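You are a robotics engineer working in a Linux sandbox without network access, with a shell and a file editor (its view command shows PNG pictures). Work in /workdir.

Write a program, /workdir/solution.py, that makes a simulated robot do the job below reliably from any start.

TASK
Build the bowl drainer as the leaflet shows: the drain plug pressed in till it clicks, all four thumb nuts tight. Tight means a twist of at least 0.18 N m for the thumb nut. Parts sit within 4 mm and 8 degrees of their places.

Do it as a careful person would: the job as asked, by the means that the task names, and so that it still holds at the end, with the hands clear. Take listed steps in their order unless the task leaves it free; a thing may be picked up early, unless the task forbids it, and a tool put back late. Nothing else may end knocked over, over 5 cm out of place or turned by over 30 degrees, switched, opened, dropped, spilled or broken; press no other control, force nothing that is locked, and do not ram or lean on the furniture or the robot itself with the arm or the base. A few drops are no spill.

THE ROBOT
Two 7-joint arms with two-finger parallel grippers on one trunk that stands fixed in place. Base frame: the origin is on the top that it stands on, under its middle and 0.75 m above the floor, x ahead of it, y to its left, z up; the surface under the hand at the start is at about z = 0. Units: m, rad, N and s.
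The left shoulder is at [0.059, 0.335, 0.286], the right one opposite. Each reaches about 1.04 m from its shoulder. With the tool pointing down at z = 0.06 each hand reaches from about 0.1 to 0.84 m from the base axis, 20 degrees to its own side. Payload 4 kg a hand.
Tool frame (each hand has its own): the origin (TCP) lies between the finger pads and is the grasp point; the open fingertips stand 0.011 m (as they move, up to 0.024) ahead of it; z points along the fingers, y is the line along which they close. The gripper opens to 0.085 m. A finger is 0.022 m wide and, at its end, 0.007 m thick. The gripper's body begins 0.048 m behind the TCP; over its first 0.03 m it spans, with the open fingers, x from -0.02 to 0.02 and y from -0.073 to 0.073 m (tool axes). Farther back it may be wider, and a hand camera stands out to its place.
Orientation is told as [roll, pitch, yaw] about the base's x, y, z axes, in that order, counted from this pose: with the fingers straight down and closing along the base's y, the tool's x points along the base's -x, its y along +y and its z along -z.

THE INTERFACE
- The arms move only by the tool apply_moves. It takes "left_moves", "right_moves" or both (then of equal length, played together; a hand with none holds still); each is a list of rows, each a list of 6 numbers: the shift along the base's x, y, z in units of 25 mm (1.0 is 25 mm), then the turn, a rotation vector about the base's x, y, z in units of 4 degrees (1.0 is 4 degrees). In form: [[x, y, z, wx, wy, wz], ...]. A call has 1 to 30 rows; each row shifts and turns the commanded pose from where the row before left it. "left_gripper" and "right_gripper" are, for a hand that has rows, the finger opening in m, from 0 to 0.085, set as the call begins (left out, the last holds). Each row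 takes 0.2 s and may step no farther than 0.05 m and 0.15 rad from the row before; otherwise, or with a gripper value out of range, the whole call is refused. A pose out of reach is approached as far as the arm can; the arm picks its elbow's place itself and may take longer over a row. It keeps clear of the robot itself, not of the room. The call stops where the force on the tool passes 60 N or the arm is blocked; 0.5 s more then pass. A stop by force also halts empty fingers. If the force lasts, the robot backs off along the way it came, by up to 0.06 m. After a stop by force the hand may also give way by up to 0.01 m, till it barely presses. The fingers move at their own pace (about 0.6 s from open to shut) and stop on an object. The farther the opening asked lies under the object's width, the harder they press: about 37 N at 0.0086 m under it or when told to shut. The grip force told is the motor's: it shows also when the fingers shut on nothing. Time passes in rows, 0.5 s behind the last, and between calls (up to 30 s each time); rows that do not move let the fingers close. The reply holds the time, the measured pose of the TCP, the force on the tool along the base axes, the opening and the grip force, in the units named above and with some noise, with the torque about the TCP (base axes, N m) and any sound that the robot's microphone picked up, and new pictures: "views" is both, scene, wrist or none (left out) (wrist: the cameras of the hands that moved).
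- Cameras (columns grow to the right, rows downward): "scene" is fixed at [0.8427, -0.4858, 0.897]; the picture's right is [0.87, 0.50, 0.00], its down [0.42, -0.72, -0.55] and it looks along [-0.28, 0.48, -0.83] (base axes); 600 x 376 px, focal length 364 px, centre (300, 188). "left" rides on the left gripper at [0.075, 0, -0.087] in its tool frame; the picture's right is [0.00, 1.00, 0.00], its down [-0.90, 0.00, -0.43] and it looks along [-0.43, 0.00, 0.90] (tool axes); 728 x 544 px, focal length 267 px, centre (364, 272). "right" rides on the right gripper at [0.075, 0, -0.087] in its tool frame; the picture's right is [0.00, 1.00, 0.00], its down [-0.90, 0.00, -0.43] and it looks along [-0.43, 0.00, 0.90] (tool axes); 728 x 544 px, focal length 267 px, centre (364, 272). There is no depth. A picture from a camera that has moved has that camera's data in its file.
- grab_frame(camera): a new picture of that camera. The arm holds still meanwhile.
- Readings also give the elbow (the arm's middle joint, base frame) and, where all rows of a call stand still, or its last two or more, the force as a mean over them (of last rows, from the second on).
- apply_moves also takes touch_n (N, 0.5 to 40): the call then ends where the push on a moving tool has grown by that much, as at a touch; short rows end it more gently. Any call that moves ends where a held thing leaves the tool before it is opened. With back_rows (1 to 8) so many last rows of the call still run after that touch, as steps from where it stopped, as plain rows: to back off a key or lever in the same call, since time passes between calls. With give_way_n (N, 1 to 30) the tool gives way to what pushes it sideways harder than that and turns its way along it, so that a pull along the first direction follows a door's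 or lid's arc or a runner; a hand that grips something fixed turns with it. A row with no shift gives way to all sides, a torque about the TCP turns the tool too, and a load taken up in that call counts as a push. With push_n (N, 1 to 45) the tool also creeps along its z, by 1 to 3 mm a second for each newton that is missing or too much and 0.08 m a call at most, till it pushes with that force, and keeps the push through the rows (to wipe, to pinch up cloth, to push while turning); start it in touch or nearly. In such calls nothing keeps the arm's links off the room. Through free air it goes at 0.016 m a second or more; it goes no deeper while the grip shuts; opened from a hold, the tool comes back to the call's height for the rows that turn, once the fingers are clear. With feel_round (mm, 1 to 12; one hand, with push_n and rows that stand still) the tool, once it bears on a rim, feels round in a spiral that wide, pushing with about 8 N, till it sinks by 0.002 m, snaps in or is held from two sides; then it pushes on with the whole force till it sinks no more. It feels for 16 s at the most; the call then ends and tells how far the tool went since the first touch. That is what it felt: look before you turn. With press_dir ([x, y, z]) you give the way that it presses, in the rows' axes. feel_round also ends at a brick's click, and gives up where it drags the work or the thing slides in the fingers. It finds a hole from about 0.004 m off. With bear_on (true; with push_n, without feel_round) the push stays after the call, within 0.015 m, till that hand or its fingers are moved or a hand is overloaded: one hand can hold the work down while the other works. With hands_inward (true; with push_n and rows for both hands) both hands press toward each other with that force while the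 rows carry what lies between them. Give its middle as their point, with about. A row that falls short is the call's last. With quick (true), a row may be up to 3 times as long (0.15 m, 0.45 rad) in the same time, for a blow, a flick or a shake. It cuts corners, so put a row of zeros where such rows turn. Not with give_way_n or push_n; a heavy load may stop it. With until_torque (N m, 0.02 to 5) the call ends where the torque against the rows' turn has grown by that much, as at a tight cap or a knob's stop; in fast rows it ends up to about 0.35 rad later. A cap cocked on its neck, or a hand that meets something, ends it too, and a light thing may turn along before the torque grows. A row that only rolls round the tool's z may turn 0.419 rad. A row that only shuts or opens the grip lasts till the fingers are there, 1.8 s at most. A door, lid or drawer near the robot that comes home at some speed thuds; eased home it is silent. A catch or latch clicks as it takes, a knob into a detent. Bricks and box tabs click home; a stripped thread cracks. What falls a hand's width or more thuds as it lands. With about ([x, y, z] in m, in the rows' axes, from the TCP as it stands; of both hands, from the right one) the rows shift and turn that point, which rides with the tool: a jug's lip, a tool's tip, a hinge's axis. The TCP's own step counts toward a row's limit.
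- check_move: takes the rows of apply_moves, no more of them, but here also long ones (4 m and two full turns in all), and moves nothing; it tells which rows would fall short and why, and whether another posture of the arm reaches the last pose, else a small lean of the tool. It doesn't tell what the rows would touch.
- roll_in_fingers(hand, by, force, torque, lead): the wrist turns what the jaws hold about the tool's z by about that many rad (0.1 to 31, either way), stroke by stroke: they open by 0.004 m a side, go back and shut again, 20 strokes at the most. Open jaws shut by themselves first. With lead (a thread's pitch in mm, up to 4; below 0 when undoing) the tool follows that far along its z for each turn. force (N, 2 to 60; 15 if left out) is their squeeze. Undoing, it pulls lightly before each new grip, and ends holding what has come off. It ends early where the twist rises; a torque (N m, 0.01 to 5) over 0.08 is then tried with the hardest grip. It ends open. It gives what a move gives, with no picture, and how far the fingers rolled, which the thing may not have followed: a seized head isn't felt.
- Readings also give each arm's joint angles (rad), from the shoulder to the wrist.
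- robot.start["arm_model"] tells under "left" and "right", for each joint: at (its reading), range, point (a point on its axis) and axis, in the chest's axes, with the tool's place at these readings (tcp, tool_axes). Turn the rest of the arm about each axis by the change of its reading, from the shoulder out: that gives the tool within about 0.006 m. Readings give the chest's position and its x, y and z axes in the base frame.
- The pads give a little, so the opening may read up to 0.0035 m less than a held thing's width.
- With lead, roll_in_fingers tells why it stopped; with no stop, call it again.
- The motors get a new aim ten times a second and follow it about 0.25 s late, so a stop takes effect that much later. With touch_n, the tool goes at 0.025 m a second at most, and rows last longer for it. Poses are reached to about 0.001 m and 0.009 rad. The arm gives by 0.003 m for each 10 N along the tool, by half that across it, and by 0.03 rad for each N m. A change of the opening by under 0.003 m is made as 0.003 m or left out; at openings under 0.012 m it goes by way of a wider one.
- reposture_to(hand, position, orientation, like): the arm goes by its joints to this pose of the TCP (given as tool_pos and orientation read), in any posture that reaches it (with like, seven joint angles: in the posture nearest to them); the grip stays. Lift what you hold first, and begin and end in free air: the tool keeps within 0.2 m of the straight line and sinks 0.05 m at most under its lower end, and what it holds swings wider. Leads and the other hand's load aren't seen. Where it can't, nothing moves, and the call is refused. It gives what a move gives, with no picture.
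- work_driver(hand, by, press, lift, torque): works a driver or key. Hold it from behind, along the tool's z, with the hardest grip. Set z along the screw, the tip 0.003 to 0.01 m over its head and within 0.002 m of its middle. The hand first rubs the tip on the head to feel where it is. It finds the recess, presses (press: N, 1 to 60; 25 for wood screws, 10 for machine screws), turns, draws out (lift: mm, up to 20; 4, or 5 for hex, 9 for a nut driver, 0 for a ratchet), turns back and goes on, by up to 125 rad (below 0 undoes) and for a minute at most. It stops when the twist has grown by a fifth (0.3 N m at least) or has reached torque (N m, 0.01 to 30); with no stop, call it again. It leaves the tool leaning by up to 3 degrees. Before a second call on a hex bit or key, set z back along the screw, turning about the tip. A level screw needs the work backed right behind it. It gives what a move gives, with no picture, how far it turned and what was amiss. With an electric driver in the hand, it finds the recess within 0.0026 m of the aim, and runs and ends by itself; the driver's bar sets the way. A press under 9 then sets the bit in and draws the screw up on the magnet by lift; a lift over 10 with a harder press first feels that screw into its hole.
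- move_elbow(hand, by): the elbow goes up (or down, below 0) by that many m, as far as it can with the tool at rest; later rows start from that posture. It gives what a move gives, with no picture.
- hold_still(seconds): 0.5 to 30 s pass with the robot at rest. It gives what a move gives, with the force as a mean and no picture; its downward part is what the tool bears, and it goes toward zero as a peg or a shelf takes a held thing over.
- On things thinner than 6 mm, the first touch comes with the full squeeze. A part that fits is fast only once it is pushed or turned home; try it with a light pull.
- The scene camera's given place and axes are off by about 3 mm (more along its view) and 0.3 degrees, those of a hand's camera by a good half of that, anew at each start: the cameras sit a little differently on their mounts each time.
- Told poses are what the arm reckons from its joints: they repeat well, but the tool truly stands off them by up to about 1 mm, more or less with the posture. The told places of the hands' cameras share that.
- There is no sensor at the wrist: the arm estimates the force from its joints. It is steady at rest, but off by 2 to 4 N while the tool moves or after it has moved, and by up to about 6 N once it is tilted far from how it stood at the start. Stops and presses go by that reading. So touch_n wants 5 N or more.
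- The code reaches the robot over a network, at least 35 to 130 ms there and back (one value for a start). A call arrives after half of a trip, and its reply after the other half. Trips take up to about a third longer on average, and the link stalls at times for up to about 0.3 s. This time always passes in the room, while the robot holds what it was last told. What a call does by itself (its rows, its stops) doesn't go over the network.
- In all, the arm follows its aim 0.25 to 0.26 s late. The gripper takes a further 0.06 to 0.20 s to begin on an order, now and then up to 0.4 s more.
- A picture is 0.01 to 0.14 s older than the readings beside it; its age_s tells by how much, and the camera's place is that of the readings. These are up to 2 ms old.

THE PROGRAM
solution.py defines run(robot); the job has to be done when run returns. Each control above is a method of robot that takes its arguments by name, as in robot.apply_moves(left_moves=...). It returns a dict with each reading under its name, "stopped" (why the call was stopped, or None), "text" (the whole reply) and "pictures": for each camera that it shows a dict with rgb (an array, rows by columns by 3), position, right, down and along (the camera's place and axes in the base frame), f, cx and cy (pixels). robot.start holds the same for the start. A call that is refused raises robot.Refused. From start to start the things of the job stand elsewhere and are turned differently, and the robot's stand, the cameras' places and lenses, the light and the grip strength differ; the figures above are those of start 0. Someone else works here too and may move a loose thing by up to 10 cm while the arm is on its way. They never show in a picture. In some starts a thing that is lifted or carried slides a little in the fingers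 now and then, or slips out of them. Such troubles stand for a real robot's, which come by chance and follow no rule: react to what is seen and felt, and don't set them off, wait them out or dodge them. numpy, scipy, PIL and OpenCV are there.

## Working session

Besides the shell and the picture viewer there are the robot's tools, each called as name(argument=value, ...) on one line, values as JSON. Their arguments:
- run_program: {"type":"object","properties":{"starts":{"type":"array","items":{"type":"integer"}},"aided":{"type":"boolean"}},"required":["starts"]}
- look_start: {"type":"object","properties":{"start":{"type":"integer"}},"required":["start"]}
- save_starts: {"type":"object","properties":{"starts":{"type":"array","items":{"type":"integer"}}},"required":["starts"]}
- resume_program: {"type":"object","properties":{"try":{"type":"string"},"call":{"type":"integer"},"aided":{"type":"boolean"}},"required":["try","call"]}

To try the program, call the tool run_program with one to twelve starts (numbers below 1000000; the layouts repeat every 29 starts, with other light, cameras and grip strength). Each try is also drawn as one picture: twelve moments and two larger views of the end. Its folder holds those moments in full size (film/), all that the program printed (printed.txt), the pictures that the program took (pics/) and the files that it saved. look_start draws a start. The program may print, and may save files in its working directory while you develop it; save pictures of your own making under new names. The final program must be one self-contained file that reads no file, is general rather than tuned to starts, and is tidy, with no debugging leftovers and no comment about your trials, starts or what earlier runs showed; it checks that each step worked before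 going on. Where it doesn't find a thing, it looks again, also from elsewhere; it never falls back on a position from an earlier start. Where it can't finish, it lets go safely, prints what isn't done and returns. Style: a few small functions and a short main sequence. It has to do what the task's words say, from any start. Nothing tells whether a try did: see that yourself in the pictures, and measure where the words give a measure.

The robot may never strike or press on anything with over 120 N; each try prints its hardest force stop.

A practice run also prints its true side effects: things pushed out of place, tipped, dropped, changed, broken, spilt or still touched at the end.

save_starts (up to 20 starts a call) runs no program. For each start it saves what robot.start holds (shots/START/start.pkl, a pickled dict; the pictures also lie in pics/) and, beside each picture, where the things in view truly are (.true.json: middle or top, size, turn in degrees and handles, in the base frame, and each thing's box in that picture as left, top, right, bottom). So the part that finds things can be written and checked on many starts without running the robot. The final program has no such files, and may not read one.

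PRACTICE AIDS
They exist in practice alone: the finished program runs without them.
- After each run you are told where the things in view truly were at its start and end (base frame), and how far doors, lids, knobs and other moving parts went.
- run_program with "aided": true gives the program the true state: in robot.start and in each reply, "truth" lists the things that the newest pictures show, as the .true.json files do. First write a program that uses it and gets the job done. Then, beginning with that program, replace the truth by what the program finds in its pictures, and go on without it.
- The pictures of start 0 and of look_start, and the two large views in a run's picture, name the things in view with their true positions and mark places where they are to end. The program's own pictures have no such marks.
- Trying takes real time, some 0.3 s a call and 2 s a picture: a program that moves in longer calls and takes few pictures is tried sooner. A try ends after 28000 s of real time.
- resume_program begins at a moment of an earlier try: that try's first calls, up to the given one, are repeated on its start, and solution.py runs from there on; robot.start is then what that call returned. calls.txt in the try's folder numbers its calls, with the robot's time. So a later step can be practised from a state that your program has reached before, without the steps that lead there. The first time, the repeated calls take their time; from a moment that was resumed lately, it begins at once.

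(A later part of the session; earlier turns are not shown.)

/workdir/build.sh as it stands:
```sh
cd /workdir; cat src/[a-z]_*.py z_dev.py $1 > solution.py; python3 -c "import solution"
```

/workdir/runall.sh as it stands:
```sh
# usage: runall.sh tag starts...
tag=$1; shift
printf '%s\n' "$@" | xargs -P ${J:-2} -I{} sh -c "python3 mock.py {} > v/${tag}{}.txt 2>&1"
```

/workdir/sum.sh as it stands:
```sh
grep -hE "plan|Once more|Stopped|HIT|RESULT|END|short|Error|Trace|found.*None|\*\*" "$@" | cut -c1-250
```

```bash
cd /workdir && sh build.sh && (timeout 560 sh runall.sh q 15 17 6 4; sh sum.sh v/q15.txt v/q17.txt v/q6.txt v/q4.txt)
```

```text
   plan wire hoop 1.91 right 
   plan wire hoop 2.55 right 
   plan wire hoop 0.91 right 
   plan drain plug 3.58 left 
   plan spoon holder 7.82 left relay
   plan spoon holder 5.68 right relay
   plan spoon holder 5.26 right relay
   plan spoon holder 3.46 left 
** HIT load-thing
** HIT load-thing
   plan cross divider 0.12 left 
   plan rack leg 1.41 right 
   plan rack leg 1.13 right 
   plan rack leg 2.15 right 
   plan rack leg 4.08 right 
   plan wire shelf 1.42 right 
   plan side rail 0.09 right 
   plan side rail 1.54 right 
   plan thumb nut 0.01 right 
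   plan thumb nut 0.01 right 
   plan thumb nut 0.03 right 
   plan thumb nut 1.41 right 
END real 91 in calls 36 calls 280 pics 79
RESULT 15 sim 679 real 91 unseated ['spoon holder'] hits Counter({'load-thing(touch)': 2})
   plan wire hoop 1.93 right 
   plan wire hoop 2.55 right 
   plan wire hoop 0.93 right 
   plan drain plug 0.03 right 
Once more, as the drain plug lies otherwise than it seemed.
   plan drain plug 6.92 right relay
   plan drain plug 0.02 right 
   plan spoon holder 7.64 right relay
   plan spoon holder 4.19 left 
#72 t130.2 [0.1+0.0s] apply {'right_moves': 30}  row fell short 0.64 2.03 0.54
   short right
** HIT load-thing
** HIT load-thing
   plan cross divider 0.12 left 
   plan rack leg 1.4 right 
   plan rack leg 1.13 right 
   plan rack leg 1.5 right 
   plan rack leg 2.03 right 
   plan wire shelf 1.29 right 
   plan side rail 0.09 right 
   plan side rail 1.56 right 
   plan thumb nut 0.0 right 
   plan thumb nut 0.01 right 
Once more, as the thumb nut lies otherwise than it seemed.
   plan thumb nut 0.01 right 
   plan thumb nut 0.03 right 
   plan thumb nut 4.87 left relay
   plan thumb nut 0.91 right 
Once more, as the thumb nut lies otherwise than it seemed.
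   plan thumb nut 0.61 right 
Once more, as the thumb nut lies otherwise than it seemed.
   plan thumb nut 0.61 right 
END real 95 in calls 37 calls 287 pics 83
RESULT 17 sim 699 real 95 unseated ['spoon holder'] hits Counter({'load-thing(touch)': 2, 'row fell short 0.64 2.03 0.54': 1})
   plan wire hoop 2.47 left 
   plan wire hoop 0.82 right 
   plan wire hoop 1.7 left 
   plan drain plug 3.47 right relay
   plan drain plug 3.56 left 
   plan spoon holder 8.72 left relay
   plan spoon holder 6.39 left 
** HIT load-thing
** HIT load-thing
** HIT load-thing
** HIT load-thing
** HIT load-thing
** HIT load-thing
** HIT load-thing
** HIT load-thing
** HIT load-thing
Once more, as the spoon holder does not go in.
   plan spoon holder 6.71 left relay
   plan spoon holder 0.03 left 
** HIT load-thing
** HIT load-thing
   plan cross divider 0.07 left 
   plan rack leg 1.1 left 
   plan rack leg 1.12 left 
   plan rack leg 1.38 left 
   plan rack leg 1.45 right 
   plan wire shelf 0.9 right 
   plan side rail 0.36 left 
   plan side rail 1.8 left 
   plan thumb nut 0.02 left 
   plan thumb nut 0.05 left 
   plan thumb nut 0.02 left 
Once more, as the thumb nut lies otherwise than it seemed.
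   plan thumb nut 0.02 left 
   plan thumb nut 8.25 left relay
Once more, as the thumb nut lies otherwise than it seemed.
   plan thumb nut 8.25 left relay
Once more, as the thumb nut lies otherwise than it seemed.
   plan thumb nut 8.25 left relay
Once more, as the thumb nut lies otherwise than it seemed.
   plan thumb nut 8.25 left relay
   plan thumb nut 0.31 right 
END real 142 in calls 57 calls 325 pics 93
RESULT 6 sim 728 real 142 unseated ['spoon holder'] hits Counter({'load-thing(touch)': 11})
   found side rail None 
   plan wire hoop 2.2 right 
   plan wire hoop 0.48 right 
   plan wire hoop 0.68 right 
   plan drain plug 0.86 right 
   plan spoon holder 7.96 right relay
   plan spoon holder 2.78 right 
** HIT load-thing
** HIT load-thing
   plan cross divider 0.09 right 
   plan rack leg 1.1 right 
   plan rack leg 1.12 right 
   plan rack leg 1.37 right 
   plan rack leg 1.48 right 
   plan wire shelf 0.06 right 
   plan side rail 1.76 right 
Once more, as no way to take the side rail to its place.
Once more, as no way to take the side rail to its place.
Once more, as no way to take the side rail to its place.
Once more, as no way to take the side rail to its place.
Once more, as no way to take the side rail to its place.
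Once more, as no way to take the side rail to its place.
Once more, as no way to take the side rail to its place.
Once more, as no way to take the side rail to its place.
Once more, as no way to take the side rail to its place.
Once more, as no way to take the side rail to its place.
Once more, as no way to take the side rail to its place.
Once more, as no way to take the side rail to its place.
Once more, as no way to take the side rail to its place.
Stopped, as the same step went wrong too often. Not fitted: side rail, thumb nut.
END real 161 in calls 30 calls 161 pics 65
RESULT 4 sim 302 real 161 unseated ['spoon holder', 'side rail', 'thumb nut', 'thumb nut', 'thumb nut', 'thumb nut'] hits Counter({'load-thing(touch)': 2})
```

```bash
cd /workdir && grep -E "find spoon|found spoon|relocate spoon|find side|found side|relocate side|relocate thumb|find thumb" v/q15.txt v/q17.txt v/q4.txt v/q6.txt | cut -c1-330; cat mock.py
```

```text
v/q15.txt:   find spoon holder [(0.78, [385, 74, 41], 180), (0.35, [377, 78, 32], 90)]
v/q15.txt:   find side rail [(0.55, [617, 8, 12], 90), (0.61, [583, -25, 13], 90), (0.81, [617, 8, 12], 0), (0.84, [583, -25, 13], 0)]
v/q15.txt:   find thumb nut [(0.87, [470, 206, 14], 0), (0.77, [256, 132, 14], 0), (0.72, [400, 190, 14], 0), (0.75, [388, 148, 14], 0)]
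v/q15.txt:   found spoon holder [385.   74.2  40.8] err [0.  0.2 0.1] tilt 180/0
v/q15.txt:   found side rail [617.    8.   12.5] err [0. 0. 0.] tilt 0/0
v/q15.txt:   found side rail [583.1 -25.   12.6] err [ 0.1 -0.   0.1] tilt 0/0
v/q15.txt:   relocate spoon holder q0.82 d[-0.1  0.1 -0.3] r[-0.4 -0.  -0. ] err [ 0.   0.1 -0.2] tilt 180/0
v/q15.txt:   relocate spoon holder q0.89 d[-0.3  0.1  0.3] r[ 0.1 -0.1  0.3] err [-0.1 -0.  -0.1] tilt 90/90
v/q15.txt:   relocate spoon holder q0.88 d[0.  0.1 0.2] r[ 0. -0.  0.] err [0.  0.1 0.1] tilt 90/90
v/q15.txt:   relocate spoon holder q0.88 d[-0.  -0.2  0.2] r[ 0.1 -0.  -0.3] err [-0.  0.  0.] tilt 90/90
v/q15.txt:   relocate side rail q0.90 d[-0.1  0.1 -0.3] r[-0.1 -0.   0.1] err [-0.1  0.1 -0.2] tilt 0/0
v/q15.txt:   relocate side rail q0.84 d[-0.3 -0.  -0.1] r[-0.   0.1  0.3] err [-0.2 -0.1  0. ] tilt 0/0
v/q15.txt:   relocate thumb nut q0.93 d[-0.  -0.  -0.2] r[-0.1 -0.  -0.9] err [-0.1 -0.   0. ] tilt 0/0
v/q15.txt:   relocate thumb nut q0.91 d[ 0.1 -0.1  0. ] r[-0.1  0.   9.7] err [ 0.  0. -0.] tilt 0/0
v/q15.txt:   relocate thumb nut q0.89 d[-0.   0.  -0.2] r[ 0.   0.  -4.4] err [-0. -0. -0.] tilt 0/0
v/q15.txt:   relocate thumb nut q0.86 d[-0.1 -0.1  0.1] r[ 0.  0. -2.] err [-0.1 -0.  -0. ] tilt 0/0
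v/q17.txt:   find spoon holder [(0.81, [434, 45, 41], 180)]
v/q17.txt:   find side rail [(0.59, [583, -25, 13], 90), (0.61, [577, 45, 13], 90), (0.85, [583, -25, 13], 0), (0.89, [577, 45, 13], 0)]
v/q17.txt:   find thumb nut [(0.9, [346, 58, 14], 0), (0.89, [329, 158, 14], 0), (0.87, [243, 129, 14], 0), (0.64, [533, 158, 11], 38), (0.49, [535, 160, 14], 145), (0.51, [533, 158, 10], 30)]
v/q17.txt:   found spoon holder [434.   45.   40.8] err [0.  0.  0.1] tilt 180/0
v/q17.txt:   found side rail [583.1 -25.   12.6] err [ 0.1 -0.   0.1] tilt 0/0
v/q17.txt:   found side rail [577.1  45.   12.5] err [0.1 0.  0.1] tilt 0/0
v/q17.txt:   relocate spoon holder q0.87 d[-0.2  0.  -0. ] r[-0. -0.  0.] err [-0.1  0.   0. ] tilt 180/0
v/q17.txt:   relocate spoon holder q0.91 d[-0.   0.1  0.1] r[ 0. -0.  0.] err [ 0.  0. -0.] tilt 90/90
v/q17.txt:   relocate side rail q0.88 d[-0.2  0.1 -0.1] r[0.1 0.2 0. ] err [-0.1  0.1 -0. ] tilt 0/0
v/q17.txt:   relocate side rail q0.82 d[-0.1 -0.  -0. ] r[ 0. -0. -0.] err [ 0.  -0.   0.1] tilt 0/0
v/q17.txt:   relocate thumb nut q0.87 d[ 0.1 -0.1  0. ] r[-0.1 -0.1  2.8] err [ 0.1 -0.  -0. ] tilt 0/0
v/q17.txt:   relocate thumb nut q0.92 d[-0.  -0.1 -0. ] r[   0.     0.  -178.9] err [-0. -0. -0.] tilt 0/0
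v/q17.txt:   relocate thumb nut q0.86 d[-0.1  0.  -0. ] r[ 0.1  0.1 -0.7] err [-0.1 -0.  -0. ] tilt 0/0
v/q17.txt:   relocate thumb nut q0.88 d[ 0.3 -0.2  0.2] r[-0.1 -0.1  3.6] err [ 0.1 -0.  -0. ] tilt 0/0
v/q17.txt:   relocate thumb nut q0.87 d[-0.1  0.9  0.5] r[ 3.3  1.3 -0.8] err [-0.2  0.  -0. ] tilt 37/36
v/q17.txt:   relocate thumb nut q0.87 d[-0.1  0.1  0.1] r[  0.1  -0.1 177. ] err [ 0.  0. -0.] tilt 0/0
v/q17.txt:   relocate thumb nut q0.86 d[-0.  -0.1  0. ] r[  -0.    -0.  -178.9] err [-0.  -0.1 -0. ] tilt 0/0
v/q17.txt:   relocate thumb nut q0.86 d[-0.1  0.1  0. ] r[ 0.1  0.1 -1.1] err [-0.1 -0.  -0. ] tilt 0/0
v/q4.txt:   find spoon holder [(0.82, [378, 149, 41], 180)]
v/q4.txt:   find side rail [(0.62, [512, 45, 13], 90), (0.85, [512, 45, 13], 0), (0.38, [562, 127, 14], 90), (0.38, [554, 136, 13], 90)]
v/q4.txt:   find thumb nut [(0.88, [337, 188, 14], 0), (0.52, [250, 317, 13], 90), (0.9, [254, 237, 14], 0), (0.76, [206, 207, 14], 0), (0.74, [249, 318, 11], 31)]
v/q4.txt:   find side rail [(0.38, [562, 127, 14], 90), (0.38, [554, 136, 13], 90)]
v/q4.txt:   found spoon holder [378.1 148.9  40.8] err [ 0.1 -0.1  0.1] tilt 180/0
v/q4.txt:   found side rail None 
v/q4.txt:   found side rail [512.1  45.   12.6] err [ 0.1 -0.   0.2] tilt 0/0
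v/q4.txt:   relocate spoon holder q0.78 d[-0.   0.3 -0.3] r[-0.3  0.1 -0.1] err [-0.   0.1 -0.2] tilt 180/0
v/q4.txt:   relocate spoon holder q0.89 d[-0.4  0.5  0.5] r[0.5 0.4 0.1] err [-0.4  0.4 -0.2] tilt 91/90
v/q4.txt:   find side rail [(0.47, [156, 221, 13], 90), (0.33, [152, 218, 12], 0), (0.33, [136, 203, 12], 0)]
v/q4.txt:   find side rail [(0.46, [191, 256, 13], 90), (0.41, [153, 218, 13], 90), (0.36, [190, 257, 12], 0), (0.32, [149, 215, 12], 0), (0.33, [161, 227, 12], 0), (0.32, [140, 206, 12], 0)]
v/q4.txt:   find side rail [(0.39, [190, 256, 11], 88)]
v/q4.txt:   find side rail [(0.32, [160, 60, 13], 90), (0.32, [170, 50, 13], 90)]
v/q4.txt:   find side rail [(0.33, [183, 37, 13], 90)]
v/q4.txt:   find side rail [(0.4, [556, 133, 13], 90), (0.51, [561, 134, 7], 5)]
v/q4.txt:   relocate side rail q0.87 d[ 0.  -0.2 -0.2] r[-0.1 -0.   0. ] err [ 0.1 -0.2 -0.1] tilt 0/0
v/q6.txt:   find spoon holder [(0.46, [700, 345, 32], 90), (0.79, [696, 344, 39], 171)]
v/q6.txt:   find side rail [(0.66, [594, 70, 12], 90), (0.9, [594, 70, 12], 0), (0.57, [657, 231, 13], 90), (0.83, [657, 231, 13], 0), (0.32, [441, -446, 8], 107), (0.45, [596, 129, 12], 0)]
v/q6.txt:   find thumb nut [(0.89, [653, 438, 14], 0), (0.92, [580, 272, 14], 0), (0.91, [583, 316, 14], 0), (0.72, [491, 455, 12], 90)]
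v/q6.txt:   found spoon holder [695.7 344.   38.8] err [-0.3 -0.  -0. ] tilt 171/9
v/q6.txt:   found side rail [656.9 231.   12.5] err [-0.1 -0.   0.1] tilt 0/0
v/q6.txt:   found side rail [594.1  70.   12.3] err [ 0.1 -0.  -0.1] tilt 0/0
v/q6.txt:   relocate spoon holder q0.82 d[ 0.2 -0.  -0.1] r[ 0.8  1.1 -0.4] err [-0.7  0.5  0. ] tilt 170/9
v/q6.txt:   relocate spoon holder q0.68 d[ 0.  -0.3 -0.8] r[ 0.  -0.1 -0.7] err [ 0.2 -0.2 -0.2] tilt 90/90
v/q6.txt:   relocate spoon holder q0.66 d[-0.1 -0.2  0.1] r[-0.  -0.  -0.2] err [ 0.  -0.2 -0.1] tilt 90/90
v/q6.txt:   relocate spoon holder q0.65 d[ 0.1 -0.1  0.1] r[-0.1  0.1  0.1] err [-0.   0.  -0.1] tilt 0/180
v/q6.txt:   relocate side rail q0.74 d[-0.3 -0.1 -0.5] r[-0.1  0.1  0. ] err [-0.3 -0.2 -0.4] tilt 0/0
v/q6.txt:   relocate side rail q0.85 d[-0.1  0.   0.3] r[0.1 0.1 0.1] err [ 0.  -0.   0.1] tilt 0/0
v/q6.txt:   relocate thumb nut q0.86 d[0. 0. 0.] r[ 0.   0.  -1.4] err [-0.  -0.  -0.1] tilt 0/0
v/q6.txt:   relocate thumb nut q0.86 d[ 0.  -0.1 -0.1] r[-0.1 -0.   0.6] err [ 0. -0. -0.] tilt 0/0
v/q6.txt:   relocate thumb nut q0.93 d[-0. -0. -0.] r[  -0.1    0.1 -134. ] err [-0.  0.  0.] tilt 0/0
v/q6.txt:   relocate thumb nut q0.93 d[ 0. -0. -0.] r[0.  0.  0.1] err [-0.  0.  0.] tilt 0/0
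v/q6.txt:   relocate thumb nut q0.84 d[-0.  -0.6 -0.1] r[44.9  1.   2.1] err [-0.2 -0.2 -0.1] tilt 90/90
v/q6.txt:   relocate thumb nut q0.85 d[0.1 0.7 0. ] r[45.1  0.8 -2.5] err [-0.1  0.2 -0.1] tilt 90/90
v/q6.txt:   relocate thumb nut q0.85 d[-0.1 -0.5 -0. ] r[44.8  0.7  2.1] err [-0.2 -0.1 -0.1] tilt 90/90
v/q6.txt:   relocate thumb nut q0.83 d[0.1 0.6 0. ] r[ 0.2  0.  -2.3] err [-0.1  0.2 -0.1] tilt 90/90
v/q6.txt:   relocate thumb nut q0.93 d[-0.2  0.2  0.1] r[0.  0.1 0. ] err [-0.   0.1 -0. ] tilt 0/0
from lib import *
import lib,copy,time
exec(compile(open('/workdir/z_dev.py').read(),'/workdir/z_dev.py','exec'),lib.__dict__)
KINDS={k.name:k for k in KIT}
def S(): return Shape()
def look_solids(kind):
    sol=[(p,c,col) for p,c,col in kind.shape.solids]
    x=S()
    def hole(d,z0,z1,a=0,b=0): x.solid(ring(d,z0-.05,a,b)+ring(d,z1+.05,a,b),HOLE)
    if kind is TRAY:
        for s in SOCKETS: x.solid(block(13.2,13.2,29,30.05,*s),HOLE)
        hole(20,17,18,*DRAIN)
    if kind is SHELF:
        for a in(105,-105):
            for b in(64,-64): hole(7,0,11.3,a,b)
    if kind is RAIL:
        for b in(64,-64): hole(7.4,0,12.9,0,b)
    if kind is NUT:
        hole(6.4,0,16);sol=sol[1:]
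        for k in range(8): x.solid([tuple(carry(flat(yaw=k*np.pi/4),(a,b,z))) for a,b in((0,0),(10.55,-4.37),(12.6,-.85),(12.6,.85),(10.55,4.37)) for z in(3.8,16)],TEAL)
    if kind is HOLDER:
        sol=[];x.solid(block(51,51,0,3),TEAL)
        for s in(-1,1): x.solid(block(51.6,2.9,0,69.5,0,s*24.35),TEAL).solid(block(2.9,51.6,0,69.5,s*24.35),TEAL)
    return sol+x.solids
LOOK={k:look_solids(k) for k in KIT}
COL={LIGHT:(190,190,188),TEAL:(20,125,125),DARK:(38,38,42),HOLE:(25,25,28),STEEL:(150,150,160),9:(58,58,66),8:(170,178,195)}
def render(frame,pic,bodies,rng):
    H,W=pic['rgb'].shape[:2];f=pic['f'];c=np.array([pic['cx'],pic['cy']])-.5
    zb=np.full((H,W),9,'f4');im=np.full((H,W,3),110,'f4');back=inverse(frame);sun=unit(np.array([.3,.5,.8]))
    for solids,T in bodies:
        M=back@T
        for planes,corners,col in solids:
            P=carry(M,corners)
            if P[:,2].max()<.01: continue
            if P[:,2].min()<.01: u0,v0,u1,v1=0,0,W,H
            else:
                q=P[:,:2]/P[:,2:]*f+c;u0,v0=np.maximum(np.floor(q.min(0)).astype(int),0);u1,v1=np.minimum(np.ceil(q.max(0)).astype(int)+1,(W,H))
            if u1<=u0 or v1<=v0: continue
            n=(planes[:,:3]@M[:3,:3].T).astype('f4');d=(planes[:,3]-n@M[:3,3]).astype('f4')
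            x=((np.arange(u0,u1)-c[0])/f).astype('f4')[None];y=((np.arange(v0,v1)-c[1])/f).astype('f4')[:,None]
            near=np.zeros((v1-v0,u1-u0),'f4');far=near+9;idx=np.zeros(near.shape,'u1')
            for k in range(len(n)):
                r=n[k,0]*x+(n[k,1]*y+n[k,2]);t=-d[k]/np.where(r==0,1e-9,r)
                m=(r<0)&(t>near);near[m]=t[m];idx[m]=k;far=np.where(r>0,np.minimum(far,t),far)
            hit=(near<far)&(near>0.005)&(near<zb[v0:v1,u0:u1]);zb[v0:v1,u0:u1][hit]=near[hit]
            nw=planes[:,:3]@T[:3,:3].T;sh=.62+.25*nw@sun+.15*nw[:,2]
            im[v0:v1,u0:u1][hit]=(sh[:,None]*np.array(COL[col]))[idx[hit]]
    return np.clip(cv2.GaussianBlur(im,(0,0),.7)+rng.normal(size=(H,W,1))*1.5,0,255).astype('u1')
def true_bench(st,rng):
    B=Bench();tr=truth(st);t=[t for t in tr if t['name']=='drip tray'][0]
    B.mat=flat(*t['centre'][:2],0,np.radians(t['yaw']))@flat(0,-.06)
    for t in tr:
        k=KINDS[t['name']];th=B.missing(k)[0];yaw=np.radians(t['yaw'])
        rest=k.rests[0] if t['tilt']<25 else min(k.rests,key=lambda r:abs(np.degrees(np.arccos(r[2,2]))-t['tilt']))
        if k is LEG: yaw+=np.pi
        if k is PLUG: yaw+=np.pi/2*(1 if st%2 else -1)
        if k is NUT and 25<t['tilt']<60:
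            x,y,_=carry(inverse(B.mat),t['centre']);yaw=heading(B.mat)+(np.pi/2*np.sign(y) if abs(abs(y)-.16)<abs(abs(x)-.44) else np.pi*(x<0))
            rest=pose(rotation=rot(Y*np.radians(t['tilt'])));rest=shifted(rest,-carry(rest,k.shape.middle))@flat(yaw=rng.uniform(0,1))
        T=B.grounded(k.shape,flat(*t['centre'][:2],0,yaw)@rest)
        th.place=B.settled(k.shape,T) if 3<t['tilt']<25 else T
    for k in KIT:
        for th in B.missing(k):
            while 1:
                T=B.mat@flat(rng.uniform(.1,.42),rng.uniform(-.14,.1),0,rng.uniform(0,6))@k.rests[0]
                if B.clearance([(k.shape,T)])>.012: th.place=T;break
    return B
class Refused(Exception): pass
class Mock:
    mock=1;Refused=Refused
    def __init__(s,st,trouble=''):
        s.rng=np.random.default_rng(st);s.B=true_bench(st,s.rng);s.S=start(st);s.t=0;s.hits=[];s.trouble=trouble;s.done=set()
        class R: start=s.S
        s.A={d:Arm(R,d) for d in('left','right')}
        for a in s.A.values(): a.gap=a.ask=OPEN;a.q=a.joints[6];a.mount=CAMERA;a.fine=a.posture(a.tool)[2]
        s.start=s.reply(['left','right','scene']);s.start['arm_model']=s.S['arm_model']
    def place(s,th):
        for a in s.A.values():
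            if a.load is th: return a.tool@a.held
        return th.place
    def reply(s,cams=(),stopped=None,text=''):
        r=dict(stopped=stopped,text=text,time_s=s.t,pictures={});r['chest position']=s.S['chest position']
        for d,a in s.A.items():
            r[d+'_tool_pos']=a.tool[:3,3].round(4).tolist();r[d+'_orientation']=Rotation.from_matrix(a.tool[:3,:3]@DOWN).as_euler('xyz').round(3).tolist()
            r[d+'_force']=[0,0,0];r[d+'_finger_gap']=a.gap;r[d+'_joint angles']=[0]*6+[a.q]
        for d in cams:
            p=dict(s.S['pictures'][d]);F=told_place(p) if d=='scene' else s.A[d].tool@CAMERA
            bodies=[(LOOK[t.kind],s.place(t)) for t in s.B.things]+[([(a,b,9) for a,b,_ in MAT_SHAPE.solids],s.B.mat),
                ([(a,b,8) for a,b,_ in S().solid(block(1600,1000,-30,0,0,295),0).solids+S().solid([(x,y,z) for x in(-200,200) for y,z in((215,0),(365,265),(370,0))],0).solids],s.B.mat)]
            bodies+=[(gripper(round(a.gap/MM)).solids,a.tool) for a in s.A.values()]
            p.update(rgb=render(F,p,bodies,s.rng),position=F[:3,3],right=F[:3,0],down=F[:3,1],along=F[:3,2]);r['pictures'][d]=p
            if os.environ.get('PICS'): cv2.imwrite('v/m%03d.png'%getattr(s,'np',0),p['rgb'][:,:,::-1]);s.np=getattr(s,'np',0)+1
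        r['truth']=[dict(name=t.kind.name,centre=carry(s.place(t),t.shape.middle),tilt=round(np.degrees(angle(s.place(t)[:3,2],UP)))) for t in s.B.things]
        return r
    def column(s,th,T):
        for kind,seats in LEAFLET_STEPS:
            for seat in seats if kind is th.kind else []:
                for tw in kind.twins:
                    G=s.B.tray.place@seat@tw;d=(T-G)[:3,3]
                    if np.hypot(*d[:2])<1.6*MM and (twist(T,G)<.06 or kind in(NUT,PLUG) and T[2,2]>.995): return G,seat@tw
        return None,None
    def blocked(s,a,tool):
        hand=[(gripper(round(a.gap/MM)),tool),(WRIST,tool)]
        if s.B.headroom(hand)<-.5*MM and min(carry(tool,hand[0][0].corners)[:,2]-s.B.floor(carry(tool,hand[0][0].corners)))<-.5*MM: return 'hand-ground'
        for th in s.B.things:
            if th.place is not None:
                for sh,T in hand:
                    if np.linalg.norm(carry(T,sh.middle)-th.middle)<sh.radius+th.shape.radius and distance(sh,T,th.shape,th.place)<-1.5*MM: return 'hand-'+th.kind.name
        if a.load:
            T=tool@a.held;G,_=s.column(a.load,T)
            if G is not None: return 'seat' if T[2,3]<G[2,3]+(5*MM if a.load.kind is NUT else 0) else None
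            if s.B.grounded(a.load.shape,T)[2,3]>T[2,3]+.5*MM: return 'load-ground'
            if s.B.clearance([(a.load.shape,T)])<-.5*MM: return 'load-thing'
    def grip(s,a,ask):
        a.ask=ask
        if a.load:
            if ask>a.gap:
                th=a.load;T=a.tool@a.held;a.load=None;G,seat=s.column(th,T);a.gap=ask
                if G is not None and T[2,3]-G[2,3]<th.kind.entry: th.place,th.seat=G,seat
                else:
                    th.place=s.B.settled(th.shape,T,s.B.bodies(th))
                    if T[2,3]-th.place[2,3]>4*MM: s.hits.append('dropped %s %.0f'%(th.kind.name,(T[2,3]-th.place[2,3])/MM))
            return
        if ask<a.gap:
            for th in s.B.things[1:]:
                if th.place is None: continue
                P=carry(inverse(a.tool)@th.place,np.vstack([th.shape.points,th.shape.corners]));tip=finger_tip(ask+9*MM)
                P=P[(np.abs(P[:,0])<.011)&(P[:,2]<tip)&(P[:,2]>tip-.037)&(np.abs(P[:,1])<a.gap/2+.002)]
                if len(P) and np.ptp(P[:,1])>ask:
                    a.load=th;a.held=shifted(inverse(a.tool)@th.place,-Y*(P[:,1].max()+P[:,1].min())/2);a.gap=np.ptp(P[:,1])-.2*MM;th.place=th.seat=None;return
        a.gap=ask
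    def disturb(s,a,speed):
        if 'move' in s.trouble and not a.load and speed>.01:
            for th in s.B.things:
                if th.kind not in s.done and th.seat is None and th.place is not None and np.linalg.norm(th.middle-a.tool[:3,3])<.12 and s.rng.random()<.3:
                    for _ in range(20):
                        T=shifted(th.place,rot(UP*s.rng.uniform(0,7))@X*s.rng.uniform(.03,.1))
                        if th.kind is not TRAY: T=s.B.settled(th.shape,T)
                        if s.B.clearance([(th.shape,T)],[th])>.004 and s.B.on_table(T[:3,3]):
                            print('** moved',th.kind.name,(T-th.place)[:3,3]/MM);s.B.move_tray(T) if th.kind is TRAY else setattr(th,'place',T);s.done.add(th.kind);break
        if a.load and speed>.012 and a.load not in s.done and s.rng.random()<.03:
            th=a.load
            if 'drop' in s.trouble and s.rng.random()<.5:
                s.done.add(th)
                for k in range(100):
                    T=s.B.grounded(th.shape,flat(*(a.tool[:2,3]+s.rng.normal(size=2)*(.02+.002*k)),0,s.rng.uniform(0,7))@th.kind.rests[s.rng.integers(len(th.kind.rests))])
                    T=s.B.settled(th.shape,T)
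                    if s.B.clearance([(th.shape,T)])>.002 and s.B.on_table(T[:3,3]): break
                print('** dropped',th.kind.name,T[:3,3]/MM,T[2,2]);th.place=T;a.load=None;a.gap=a.ask;return 'the held thing left the tool'
            if 'slide' in s.trouble:
                s.done.add(th);a.held=shifted(turned(a.held,Y*s.rng.normal()*.08,np.array([0,0,.018])),a.tool[2,:3]*[1,0,1]*-.003);print('** slid',th.kind.name)
    def apply_moves(s,left_moves=None,right_moves=None,left_gripper=None,right_gripper=None,views=None,touch_n=None,push_n=None,press_dir=None,feel_round=None,**k):
        d='left' if left_moves else 'right';a=s.A[d];rows=np.array(left_moves or right_moves);g=left_gripper if d=='left' else right_gripper
        if not 1<=len(rows)<=30 or np.linalg.norm(rows[:,:3],axis=1).max()*.025>.05 or (np.linalg.norm(rows[:,3:],axis=1)*np.radians(4)>np.where((np.abs(rows[:,:3]).max(1)<1e-6)&(np.linalg.norm(np.cross(rows[:,3:],a.tool[:3,2]),axis=1)<1.5),.419,.15)).any(): raise Refused('row too long')
        if g is not None: s.grip(a,g);s.t+=.5
        stopped=None;text='';s.t+=.6
        if push_n:
            rows=np.tile([0,0,-.04,0,0,0],(60,1));s.t-=10;touch_n=1
        for row in rows:
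            goal=pose(a.tool[:3,3]+row[:3]*.025,rot(np.radians(row[3:]*4))@a.tool[:3,:3]);step=apart(goal,a.tool)
            s.t+=max(.2,step/.025 if touch_n else 0)
            dist,bend,roll=a.posture(goal);q=a.fine+(roll-a.fine+np.pi)%(2*np.pi)-np.pi
            if dist>.732 or bend>2.03 or abs(q)>3.5: text='row fell short %.2f %.2f %.2f'%(dist,bend,q);s.hits.append(text);break
            for tool in between(a.tool,goal,MM if touch_n and goal[2,3]<a.tool[2,3] and s.blocked(a,goal) else .02) if step>1e-5 or twist(goal,a.tool)>1e-4 else []:
                why=s.blocked(a,tool)
                if why and not(tool[2,3]>a.tool[2,3]+.5*apart(tool,a.tool) and s.blocked(a,a.tool)):
                    if not(why=='seat' and a.load.kind is NUT) and not (why=='hand-drain plug' and a.gap<.001) and (why not in('seat','load-ground') or not touch_n): s.hits.append(why+('(touch)' if touch_n else ''));print('** HIT',why)
                    if touch_n: stopped='touch';break
                a.tool=tool
            a.fine=q;a.q=float(np.clip(q,-3.05,3.05))
            stopped=stopped or s.disturb(a,step)
            if stopped: break
        if push_n: stopped=None;text='heard: click' if push_n>30 and (not a.load or s.rng.random()<.5) else ''
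        return s.reply([d] if views else [],stopped,text)
    def reposture_to(s,hand,position,orientation,like):
        a=s.A[hand];a.tool=pose(position,Rotation.from_euler('xyz',orientation).as_matrix()@DOWN);a.q=a.fine=a.posture(a.tool)[2];s.t+=4;return s.reply()
    def roll_in_fingers(s,hand,by,**k):
        a=s.A[hand];s.t+=20
        if a.load:
            G,_=s.column(a.load,a.tool@a.held)
            if G is not None: a.tool=shifted(a.tool,UP*(G-a.tool@a.held)[2,3])
            s.grip(a,a.gap+.008)
        return s.reply(stopped='the twist at the wrist rose to the torque asked for')
    def hold_still(s,seconds): s.t+=seconds;return s.reply()
if __name__=='__main__':
    for st in map(int,sys.argv[1:]):
        m=Mock(st,os.environ.get('T',''));t=time.time();lib.run(m)
        print('RESULT',st,'sim %.0f real %.0f'%(m.t,time.time()-t),'unseated',[t.kind.name for t in m.B.things[1:] if t.seat is None],'hits',collections.Counter(m.hits),flush=True)
```

```bash
cd /workdir && cat src/a_geom.py src/b_shape.py src/d_view.py src/e_find.py
```

```text
"""Builds the bowl drainer of the leaflet with two arms and their hand cameras."""
import collections
import contextlib
import functools
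import itertools

import cv2
import numpy as np
from scipy.spatial import ConvexHull
from scipy.spatial.transform import Rotation

MM = 1e-3
UP = np.array([0.0, 0.0, 1.0])


# ---------------------------------------------------------------- poses

def rot(vector):
    return cv2.Rodrigues(np.asarray(vector, float))[0]


def rotvec(matrix):
    return Rotation.from_matrix(matrix[:3, :3]).as_rotvec()


def pose(position=(0, 0, 0), rotation=None):
    frame = np.eye(4)
    frame[:3, 3] = position
    if rotation is not None:
        frame[:3, :3] = rotation
    return frame


def flat(x=0.0, y=0.0, z=0.0, yaw=0.0):
    return pose((x, y, z), rot(UP * yaw))


def inverse(frame):
    return pose(-frame[:3, :3].T @ frame[:3, 3], frame[:3, :3].T)


def carry(frame, points):
    return np.asarray(points, float) @ frame[:3, :3].T + frame[:3, 3]


def shifted(frame, shift):
    return pose(frame[:3, 3] + shift, frame[:3, :3])


def at_height(frame, height):
    return shifted(frame, UP * (height - frame[2, 3]))


def turned(frame, vector, about):
    """The frame, turned by a rotation vector about a point."""
    rotation = rot(vector)
    return pose(about + rotation @ (frame[:3, 3] - about), rotation @ frame[:3, :3])


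def unit(vector):
    return vector / (np.linalg.norm(vector, axis=-1, keepdims=True) + 1e-12)


def angle(first, second):
    return np.arccos(np.clip(unit(first) @ unit(second), -1, 1))


def heading(frame):
    return np.arctan2(frame[1, 0], frame[0, 0])


def apart(first, second):
    return np.linalg.norm(first[:3, 3] - second[:3, 3])


def twist(first, second):
    return np.linalg.norm(rotvec(first[:3, :3] @ second[:3, :3].T))


# ---------------------------------------------------------------- shapes (drawn in mm)

LIGHT, TEAL, DARK, HOLE, STEEL = range(5)


def rect(size_x, size_y, z, x=0.0, y=0.0):
    return [(x + a * size_x / 2, y + b * size_y / 2, z) for a, b in ((-1, -1), (1, -1), (1, 1), (-1, 1))]


def ring(diameter, z, x=0.0, y=0.0, sides=16):
    turns = np.arange(sides) * 2 * np.pi / sides
    return [(x + diameter / 2 * np.cos(a), y + diameter / 2 * np.sin(a), z) for a in turns]


def block(size_x, size_y, low, high, x=0.0, y=0.0):
    return rect(size_x, size_y, low, x, y) + rect(size_x, size_y, high, x, y)


class Shape:
    """Convex solids, with the edges that a camera can see on them."""

    def __init__(self):
        self.solids, self.edges = [], []

    def solid(self, corners, colour, edges=True):
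        corners = np.array(corners, float) * MM
        hull = ConvexHull(corners)
        _, first = np.unique(hull.equations.round(5) + 0.0, axis=0, return_index=True)
        self.solids.append((hull.equations[first], corners[hull.vertices], colour))
        for face, others in enumerate(hull.neighbors if edges else []):
            for k, other in enumerate(others):
                normals = hull.equations[[face, other], :3]
                if other > face and normals[0] @ normals[1] < 0.9999:
                    self.edges.append((*corners[np.delete(hull.simplices[face], k)], *normals, colour))
        return self

    def outline(self, corners, normal, colour):
        """A closed line on a face, counter-clockwise seen from outside."""
        corners, normal = np.array(corners, float) * MM, np.array(normal, float)
        for start, end in zip(corners, np.roll(corners, -1, 0)):
            self.edges.append((start, end, normal, normal, colour))
        return self

    def prism(self, corners, height, colour):
        """The edges of an upright prism whose counter-clockwise outline need not be convex."""
        corners = np.array(corners, float) * MM
        ends, rise = np.roll(corners, -1, 0), UP * height * MM
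        sides = unit(np.cross(ends - corners, UP))
        for start, end, side, before in zip(corners, ends, sides, np.roll(sides, 1, 0)):
            self.edges += [(start, end, side, -UP, colour), (start + rise, end + rise, side, UP, colour),
                           (start, start + rise, side, before, colour)]
        return self

    def bore(self, diameter, low, high, x=0.0, y=0.0):
        self.outline(ring(diameter, high, x, y, 12), UP, HOLE)
        return self.outline(ring(diameter, low, x, y, 12)[::-1], -UP, HOLE)

    def wire(self, path, diameter, across, colour):
        """A round wire along a path that lies square to the direction across."""
        path, across = np.array(path, float), np.array(across, float)
        for start, end in zip(path, path[1:]):
            other = np.cross(unit(end - start), across)
            spokes = [across * np.cos(a) + other * np.sin(a) for a in np.arange(12) * np.pi / 6]
            self.solid([p + s * diameter / 2 for p in (start, end) for s in spokes[::2]], colour, False)
            for k, spoke in enumerate(spokes):
                normals = unit(spoke + spokes[k - 1]), unit(spoke + spokes[(k + 1) % 12])
                ends = [(p + spoke * diameter * 0.505) * MM for p in (start, end)]
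                self.edges.append((*ends, *normals, colour))
        return self

    def done(self, spacing=2.5):
        """Spreads points along the edges."""
        starts, ends, left, right, colour = (np.array(column) for column in zip(*self.edges))
        lengths = np.linalg.norm(ends - starts, axis=1) / MM
        counts = np.ceil(lengths / spacing - 0.01).astype(int)
        edge = np.repeat(np.arange(len(counts)), counts)
        share = np.concatenate([(np.arange(n) + 0.5) / n for n in counts])
        self.points = starts[edge] + share[:, None] * (ends - starts)[edge]
        self.along, self.colour = unit(ends - starts)[edge], colour[edge]
        self.left, self.right = left[edge], right[edge]
        self.worth = (np.minimum(1, np.sqrt(20 / lengths)) * lengths / counts / spacing)[edge]
        self.sharp = (self.left * self.right).sum(1)
        self.sharp = (self.sharp < 0.8) | (self.sharp > 0.9999)
        self.corners = np.vstack([corners for _, corners, _ in self.solids])
        self.low, self.high = self.corners.min(0), self.corners.max(0)
        self.middle = (self.low + self.high) / 2
        cells = np.vstack([self.corners, self.points])
        cells = cells[np.unique(np.round(cells / (1.5 * spacing * MM)), axis=0, return_index=True)[1]]
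        self.probes = np.vstack([cells] + [(corners[::3] + corners.mean(0)) / 2 for _, corners, _ in self.solids])
        self.radius = np.linalg.norm(self.corners - self.middle, axis=1).max()
        self.planes = np.vstack([planes for planes, _, _ in self.solids]).astype(np.float32)
        self.firsts = np.cumsum([0] + [len(planes) for planes, _, _ in self.solids[:-1]])
        return self

    def crossings(self, points, rays, margin=-0.1 * MM):
        """How far along each ray it enters and leaves each solid (all in the shape's frame)."""
        height = self.planes[:, :3] @ points.T.astype(np.float32) + self.planes[:, 3:] - margin
        rate = self.planes[:, :3] @ rays.T.astype(np.float32) + 1e-9
        crossing = -height / rate
        return (np.maximum.reduceat(np.where(rate < 0, crossing, 0), self.firsts),
                np.minimum.reduceat(np.where(rate > 0, crossing, 1), self.firsts))

    def hides(self, points, eye):
        """Which of the points lie behind a solid, seen from the eye (both in the shape's frame)."""
        rays, offsets = unit(eye - points), self.middle - points
        near = np.linalg.norm(offsets - (offsets * rays).sum(1, keepdims=True) * rays, axis=1) < self.radius
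        hidden = np.zeros(len(points), bool)
        if near.any():
            enter, leave = self.crossings(points[near], rays[near])
            hidden[near] = (leave > np.maximum(enter, 0)).any(0)
        return hidden

    def top_under(self, points, place, margin=0.0):
        """The height of the placed shape's top at these points of the bench; 0 beside it."""
        enter, leave = self.crossings(carry(inverse(place), points * [1, 1, 0] + UP / 2), -place[2:3, :3], margin)
        return np.where(leave > enter, 0.5 - enter, 0).max(0)

    def clearance(self, points):
        """About how far each point (in the shape's frame) lies outside the solids."""
        height = self.planes[:, :3] @ points.T.astype(np.float32) + self.planes[:, 3:]
        return np.maximum.reduceat(height, self.firsts).min(0)


# ---------------------------------------------------------------- seeing

CAMERA = pose((0.0751, 0, -0.0873), np.array([[0, -0.90251, -0.43067], [1, 0, 0], [0, -0.43067, 0.90251]]))
SWELL = 0.5  # px by which blur and glare may make an outline look wider or narrower


def told_place(picture):
    axes = np.column_stack([picture["right"], picture["down"], picture["along"]])
    return pose(picture["position"], Rotation.from_matrix(axes).as_matrix())


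def tealness(colours):
    return np.clip((colours[..., 1] - colours[..., 0]) / (colours[..., 1] + 8) * 4 - 0.8, 0, 1)


class View:
    """One picture, with the camera's place and the parts of it that the own hand leaves free."""

    def __init__(self, picture, frame, tool=None, gap=None):
        self.frame, self.back, self.tool = frame, inverse(frame), tool
        self.focal, self.centre = picture["f"], np.array([picture["cx"], picture["cy"]]) - 0.5
        self.image = cv2.GaussianBlur(np.asarray(picture["rgb"], np.float32), (0, 0), 0.6)
        self.size = np.array(self.image.shape[1::-1])
        self.free = np.zeros(self.image.shape[:2], np.uint8)
        self.free[2:-2, 2:-2] = 1
        if tool is not None:
            self.free = self.without([(gripper(round(gap / MM)), tool)], 2)

    def project(self, points):
        local = carry(self.back, points)
        depth = np.maximum(local[..., 2], 0.005)
        return local[..., :2] / depth[..., None] * self.focal + self.centre, depth

    def without(self, bodies, margin):
        """The free part of the picture, less what these placed shapes cover."""
        free = self.free.copy()
        for shape, place in bodies:
            for _, corners, _ in shape.solids:
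                outline = cv2.convexHull(self.project(carry(place, corners))[0].round().astype(np.int32))
                cv2.fillConvexPoly(free, outline, 0)
                cv2.polylines(free, [outline], True, 0, 2 * margin)
        return free

    def shows(self, shape, place):
        """The share of a shape that lies in the free part of the picture."""
        return self.pick(self.free, self.project(carry(place, shape.points[::7]))[0]).mean()

    def pick(self, table, pixels):
        """The table's entries at these pixels; those outside the picture get its border's."""
        spots = np.clip(pixels + 0.5, 0, self.size - 1).astype(np.int32)
        return table[spots[..., 1], spots[..., 0]]

    def sample(self, pixels):
        return cv2.remap(self.image, pixels.astype(np.float32), None, cv2.INTER_LINEAR, borderMode=cv2.BORDER_REPLICATE)

    def edges(self, shape, place, others=(), most=400):
        """The edge points of a shape that this picture would show."""
        eye = self.frame[:3, 3]
        own_eye = carry(inverse(place), eye)
        rays = unit(own_eye - shape.points)
        left, right = (shape.left * rays).sum(1), (shape.right * rays).sum(1)
        rim = left * right < 0
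        shown = np.flatnonzero(rim | shape.sharp & (np.minimum(left, right) > 0.12))
        pixels, _ = self.project(carry(place, shape.points[shown]))
        shown = shown[self.pick(self.free, pixels) > 0]
        shown = shown[np.unique(np.linspace(0, len(shown) - 1, min(len(shown), int(1.5 * most))).astype(int))]
        shown = shown[~shape.hides(shape.points[shown], own_eye)]
        for other, where in in_the_way(others, carry(place, shape.middle), shape.radius, eye):
            back = inverse(where)
            shown = shown[~other.hides(carry(back @ place, shape.points[shown]), carry(back, eye))]
        return Edges(self, shape, place, shown, rim[shown])


def in_the_way(bodies, middle, radius, eye):
    """Those placed shapes that may stand between a ball and the eye."""
    for shape, place in bodies:
        offset, ray = carry(place, shape.middle) - middle, eye - middle
        if np.linalg.norm(offset - np.clip(offset @ ray / (ray @ ray), 0, 1) * ray) < radius + shape.radius:
            yield shape, place


class Edges:
    """Edge points in one picture, with the way out of the shape across each."""

    def __init__(self, view, shape, place, shown, rim):
        points, along, colour = shape.points[shown], shape.along[shown], shape.colour[shown]
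        outward = np.where((colour == HOLE)[:, None], np.cross(along, shape.left[shown]),
                           shape.left[shown] + shape.right[shown])
        self.view, self.colour, self.rim = view, colour, rim
        self.points = carry(place, points)
        self.pixels, self.depth = view.project(self.points)
        step = view.project(carry(place, points + along * MM))[0] - self.pixels
        out = view.project(carry(place, points + outward * 0.1 * MM))[0] - self.pixels
        self.tangent = unit(step)
        self.normal = self.tangent[:, ::-1] * [1, -1]
        self.normal *= np.where((self.normal * out).sum(1, keepdims=True) < 0, -1, 1)
        self.weight = np.clip(np.linalg.norm(step, axis=1) * self.depth / (view.focal * MM), 0, 1)
        self.weight *= np.where(rim | (colour == HOLE), 1.0, 0.5) * shape.worth[shown]

    def slopes(self, about):
        """How far each point moves across its edge (px) with a shift, and a turn about a point."""
        frame = self.view.frame
        lean = (self.normal * (self.pixels - self.view.centre)).sum(1, keepdims=True)
        shift = (self.view.focal * self.normal @ frame[:3, :2].T - lean * frame[:3, 2]) / self.depth[:, None]
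        return np.hstack([shift, np.cross(self.points - about, shift)])

    def contrast(self, reach):
        """The picture's contrast across each edge, at whole pixels from -reach to reach."""
        line = self.pixels[:, None] + np.arange(-reach - 1, reach + 2)[:, None] * self.normal[:, None]
        colours = sum(self.view.sample(line + side * self.tangent[:, None]) for side in (-1.2, 0, 1.2)) / 3
        fall = colours[:, :-2] - colours[:, 2:]
        strength = np.sqrt((fall ** 2).mean(2))
        wrong = np.where((self.colour == HOLE)[:, None], fall.sum(2) > 0,
                         (self.rim & (self.colour == TEAL))[:, None] & (fall[..., 1] - fall[..., 0] < 0.5))
        level = 2.0 + 0.035 * colours[:, 1:-1].mean(2)
        return np.where(wrong, 0.15, 1) * strength / level * self.view.pick(self.view.free, line[:, 1:-1])

    def painted(self):
        """Whether the picture has the shape's colour just inside each point of its outline."""
        inner, outer = self.view.sample(self.pixels[:, None] + np.array([[-2.0], [2.5]]) * self.normal[:, None]).swapaxes(0, 1)
        ratio, teal = (inner.mean(1) + 4) / (outer.mean(1) + 4), tealness(inner) > 0.2
        return ~self.rim | np.select([self.colour == TEAL, self.colour == LIGHT, self.colour == DARK],
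                                     [teal, (ratio > 0.5) & ~teal, (ratio < 1.2) & ~teal], True)

    def match(self, reach):
        """The offset (px) of the picture's edge that best goes with each point, and the trust in it."""
        span = int(np.ceil(2 * reach)) + 1
        contrast = self.contrast(span)
        before, here, after = contrast[:, :-2], contrast[:, 1:-1], contrast[:, 2:]
        offsets = np.arange(1 - span, span) + 0.5 * (after - before) / np.maximum(2 * here - before - after, 1e-6)
        trust = np.where((here >= before) & (here > after), here ** 2 / (here ** 2 + 1.5 ** 2), 0)
        trust *= np.exp(-0.5 * (offsets / reach) ** 2)
        best = np.arange(len(trust)), trust.argmax(1)
        return np.where(trust[best] > 0, offsets[best], 0), trust[best]


def nudged(place, change, about):
    return shifted(turned(place, change[3:], about), change[:3])


def spread(shift, turn, frame=None):
    """A matrix whose columns are the likely errors of a pose: mm and degrees, in a frame's axes."""
    sizes = np.diag(np.r_[np.broadcast_to(shift, 3) * MM, np.radians(np.broadcast_to(turn, 3))])
    return sizes if frame is None else np.kron(np.eye(2), frame[:3, :3]) @ sizes


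def best_change(sets, about, errors, rng):
    """Searches the changes of a pose, in units of its likely errors, for the best lie on the pictures' edges."""
    slopes = np.vstack([edges.slopes(about) for edges in sets]) @ errors
    weight = np.concatenate([edges.weight for edges in sets]).astype(np.float32)
    reach = int(np.clip(3 * np.median(np.linalg.norm(slopes, axis=1)), 4, 40))
    contrast = np.vstack([edges.contrast(reach) for edges in sets])
    worth = (contrast ** 2 / (contrast ** 2 + 2.5 ** 2)).astype(np.float32)
    worth = np.pad(worth, ((0, 0), (1, 1)), constant_values=worth.mean())
    rows = np.arange(len(worth)) * worth.shape[1]
    tries = rng.normal(size=(1200, 6))
    for size in (0.4, 0.2, 0.1, 0.05, 0):
        table = cv2.GaussianBlur(worth, (0, 1), max(0.3, size * reach / 6), borderType=cv2.BORDER_REPLICATE).ravel()
        spots = np.clip((tries @ slopes.T).astype(np.float32) + (reach + 1.5), 0, 2 * reach + 2).astype(np.int32)
        score = table[spots + rows] @ weight / weight.sum() - 0.002 * (tries ** 2).sum(1)
        best = tries[np.argsort(-score)[:20]]
        tries = np.vstack([best, np.repeat(best, 20, 0) + size * rng.normal(size=(400, 6))])
    return best[0]


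def quality_of(fitted):
    return fitted[1]


def fit(shape, guess, views, errors, others=(), search=True, about=None):
    """The pose near a guess in which a shape's edges lie on those of the pictures, and how well they do."""
    place, total, rng, quality = guess, np.zeros(6), np.random.default_rng(0), 0.0
    about = carry(guess, shape.middle) if about is None else about
    for reach in [0, 0][:2 * search] + [2.0, 1.5, 1.2, 1.0]:
        most = (500 if reach else 250) // len(views) + 30
        sets = [edges for edges in (view.edges(shape, place, others, most) for view in views) if len(edges.rim)]
        if sum(len(edges.rim) for edges in sets) < 12:
            return place, 0.0
        if reach:
            slopes = np.vstack([np.c_[edges.slopes(about) @ errors, SWELL * edges.rim] for edges in sets])
            weight = np.concatenate([edges.weight for edges in sets])
            offsets, trust = np.hstack([edges.match(reach) for edges in sets])
            quality = trust * np.concatenate([edges.painted() for edges in sets]) @ weight / weight.sum()
            weighted = slopes.T * trust * weight * min(1.0, 100 / weight.sum()) * 2
            total += np.linalg.solve(weighted @ slopes + np.eye(7), weighted @ offsets - np.r_[total, 0])[:6]
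        else:
            size = 0.35 if total.any() else 1.0
            total += size * best_change(sets, about, errors * size, rng)
        place = nudged(guess, errors @ total, about)
    return place, quality


# ---------------------------------------------------------------- finding things

class Evidence:
    """What several pictures show at each height over a patch of the table, laid out as maps."""

    def __init__(self, views, known, frame, size, cell=2 * MM):
        self.views = [(view, view.without(known, 1)) for view in views]
        self.frame, self.cell, self.levels = frame, cell, {}
        self.counts = np.round(np.array(size) / cell).astype(int)
        self.corner = -np.array(size) / 2

    def level(self, height):
        """Maps at a height (mm): edges facing eight ways, then teal, bright and dark."""
        if height not in self.levels:
            maps, weights = np.zeros((11, *self.counts[::-1]), np.float32), 0.15
            grid = np.array([[self.cell, 0, self.corner[0]], [0, self.cell, self.corner[1]], [0, 0, height * MM], [0, 0, 1]])
            for view, unknown in self.views:
                lens = np.array([[view.focal, 0, view.centre[0]], [0, view.focal, view.centre[1]], [0, 0, 1]])
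                warp = lens @ (view.back @ self.frame)[:3] @ grid
                depth = warp[2] @ np.stack(np.broadcast_arrays(*np.ogrid[:self.counts[1], :self.counts[0]][::-1], 1), 1)
                image, free = (cv2.warpPerspective(source, warp, tuple(self.counts), flags=cv2.WARP_INVERSE_MAP | cv2.INTER_LINEAR)
                               for source in (view.image, unknown))
                weight = (free * (depth > 0.03) / (0.5 + (depth / 0.4) ** 2)).astype(np.float32)
                maps += weight * self.features(image)
                weights = weights + weight
            self.levels[height] = (maps / weights * 255).astype(np.uint8)
        return self.levels[height]

    @staticmethod
    def features(image):
        grey = image @ np.float32([0.45, 0.35, 0.2])
        dx, dy = (cv2.Sobel(grey, cv2.CV_32F, *way) / (4 * (2 + 0.035 * grey)) for way in ((1, 0), (0, 1)))
        power = dx * dx + dy * dy + 1e-6
        strength = 1 / (power + 2.0 ** 2) / power ** 2
        maps = []
        for way in np.arange(8) * np.pi / 8:
            across = (np.float32(np.cos(way)) * dx + np.float32(np.sin(way)) * dy) ** 2
            maps.append(across * across * across * strength)
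        ratio = (grey + 3) / (cv2.blur(grey, (25, 25)) + 3)
        return np.array(maps + [tealness(image), np.clip(ratio * 2 - 1.2, 0, 1), np.clip(2.2 - ratio * 2.2, 0, 1)])

    def candidates(self, shape, rest, turn, count, allowed=None):
        """The likeliest poses of a shape that lies as in rest, turned about the vertical by up to turn."""
        points, ways, tops, colours = template(shape, rest)
        step = min(np.radians(15), 2.2 * self.cell / np.linalg.norm(points[:, :2], axis=1).max())
        margin = int(np.abs(points[:, :2]).max() * 1.5 / self.cell) + 2
        heights = (np.round(np.r_[points[:, 2], tops[:, 2]] / (4 * MM)) * 4 + 2).astype(int)
        padded = {h: np.pad(self.level(h), ((0, 0), (margin, margin), (margin, margin))) for h in set(heights)}
        best, best_yaw = np.zeros(self.counts[::-1], np.uint16), np.zeros(self.counts[::-1], np.float32)
        for yaw in np.linspace(0, turn, int(np.ceil(turn / step)), endpoint=False):
            cells = np.round(carry(flat(yaw=yaw), np.vstack([points, tops]))[:, :2] / self.cell).astype(int) + margin
            layers = np.r_[np.round((ways + yaw) / (np.pi / 8)).astype(int) % 8, 8 + colours]
            score = np.zeros_like(best)
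            for (x, y), height, layer in zip(cells, heights, layers):
                score += padded[height][layer, y:y + best.shape[0], x:x + best.shape[1]]
            best_yaw[score > best] = yaw
            best = np.maximum(best, score)
        if allowed:
            rows, columns = np.indices(best.shape)
            best *= allowed(carry(self.frame, np.dstack([self.corner + np.dstack([columns, rows]) * self.cell, 0 * rows])))
        rows, columns = np.nonzero(best == cv2.dilate(best, np.ones((9, 9), np.uint8)))
        order = np.argsort(-best[rows, columns].astype(int))[:count]
        return [(best[y, x] / 255 / len(heights),
                 self.frame @ flat(*(self.corner + np.array([x, y]) * self.cell), 0, best_yaw[y, x]) @ rest)
                for y, x in zip(rows[order], columns[order])]


def template(shape, rest, count=48):
    """A shape from above: edge points with the ways they face, and points on its top with their colours."""
    eye = carry(inverse(rest), UP * 10)
    left, right = (shape.left @ rest[2, :3]), (shape.right @ rest[2, :3])
    along = shape.along @ rest[:3, :3].T
    good = (np.maximum(left, right) > 0.1) & ((np.minimum(left, right) < 0.1) | shape.sharp) & (np.abs(along[:, 2]) < 0.8)
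    good &= ~shape.hides(shape.points, eye) & (shape.colour != STEEL)
    shares = np.cumsum(shape.worth * good)
    chosen = np.searchsorted(shares, (np.arange(count) + 0.5) / count * shares[-1])
    points = carry(rest, shape.points[chosen])
    inside = shape.points[chosen] - 2.5 * MM * np.where((left < right)[chosen, None], shape.left[chosen], shape.right[chosen])
    painted = np.flatnonzero((shape.colour[chosen] == shape.solids[0][2]) & (shape.clearance(inside) < 0.5 * MM))[::2]
    tops = carry(rest, inside[painted])
    colours = np.full(len(tops), {TEAL: 0, LIGHT: 1, DARK: 2}[shape.solids[0][2]])
    return points, np.arctan2(along[chosen, 1], along[chosen, 0]) + np.pi / 2, tops, colours
```

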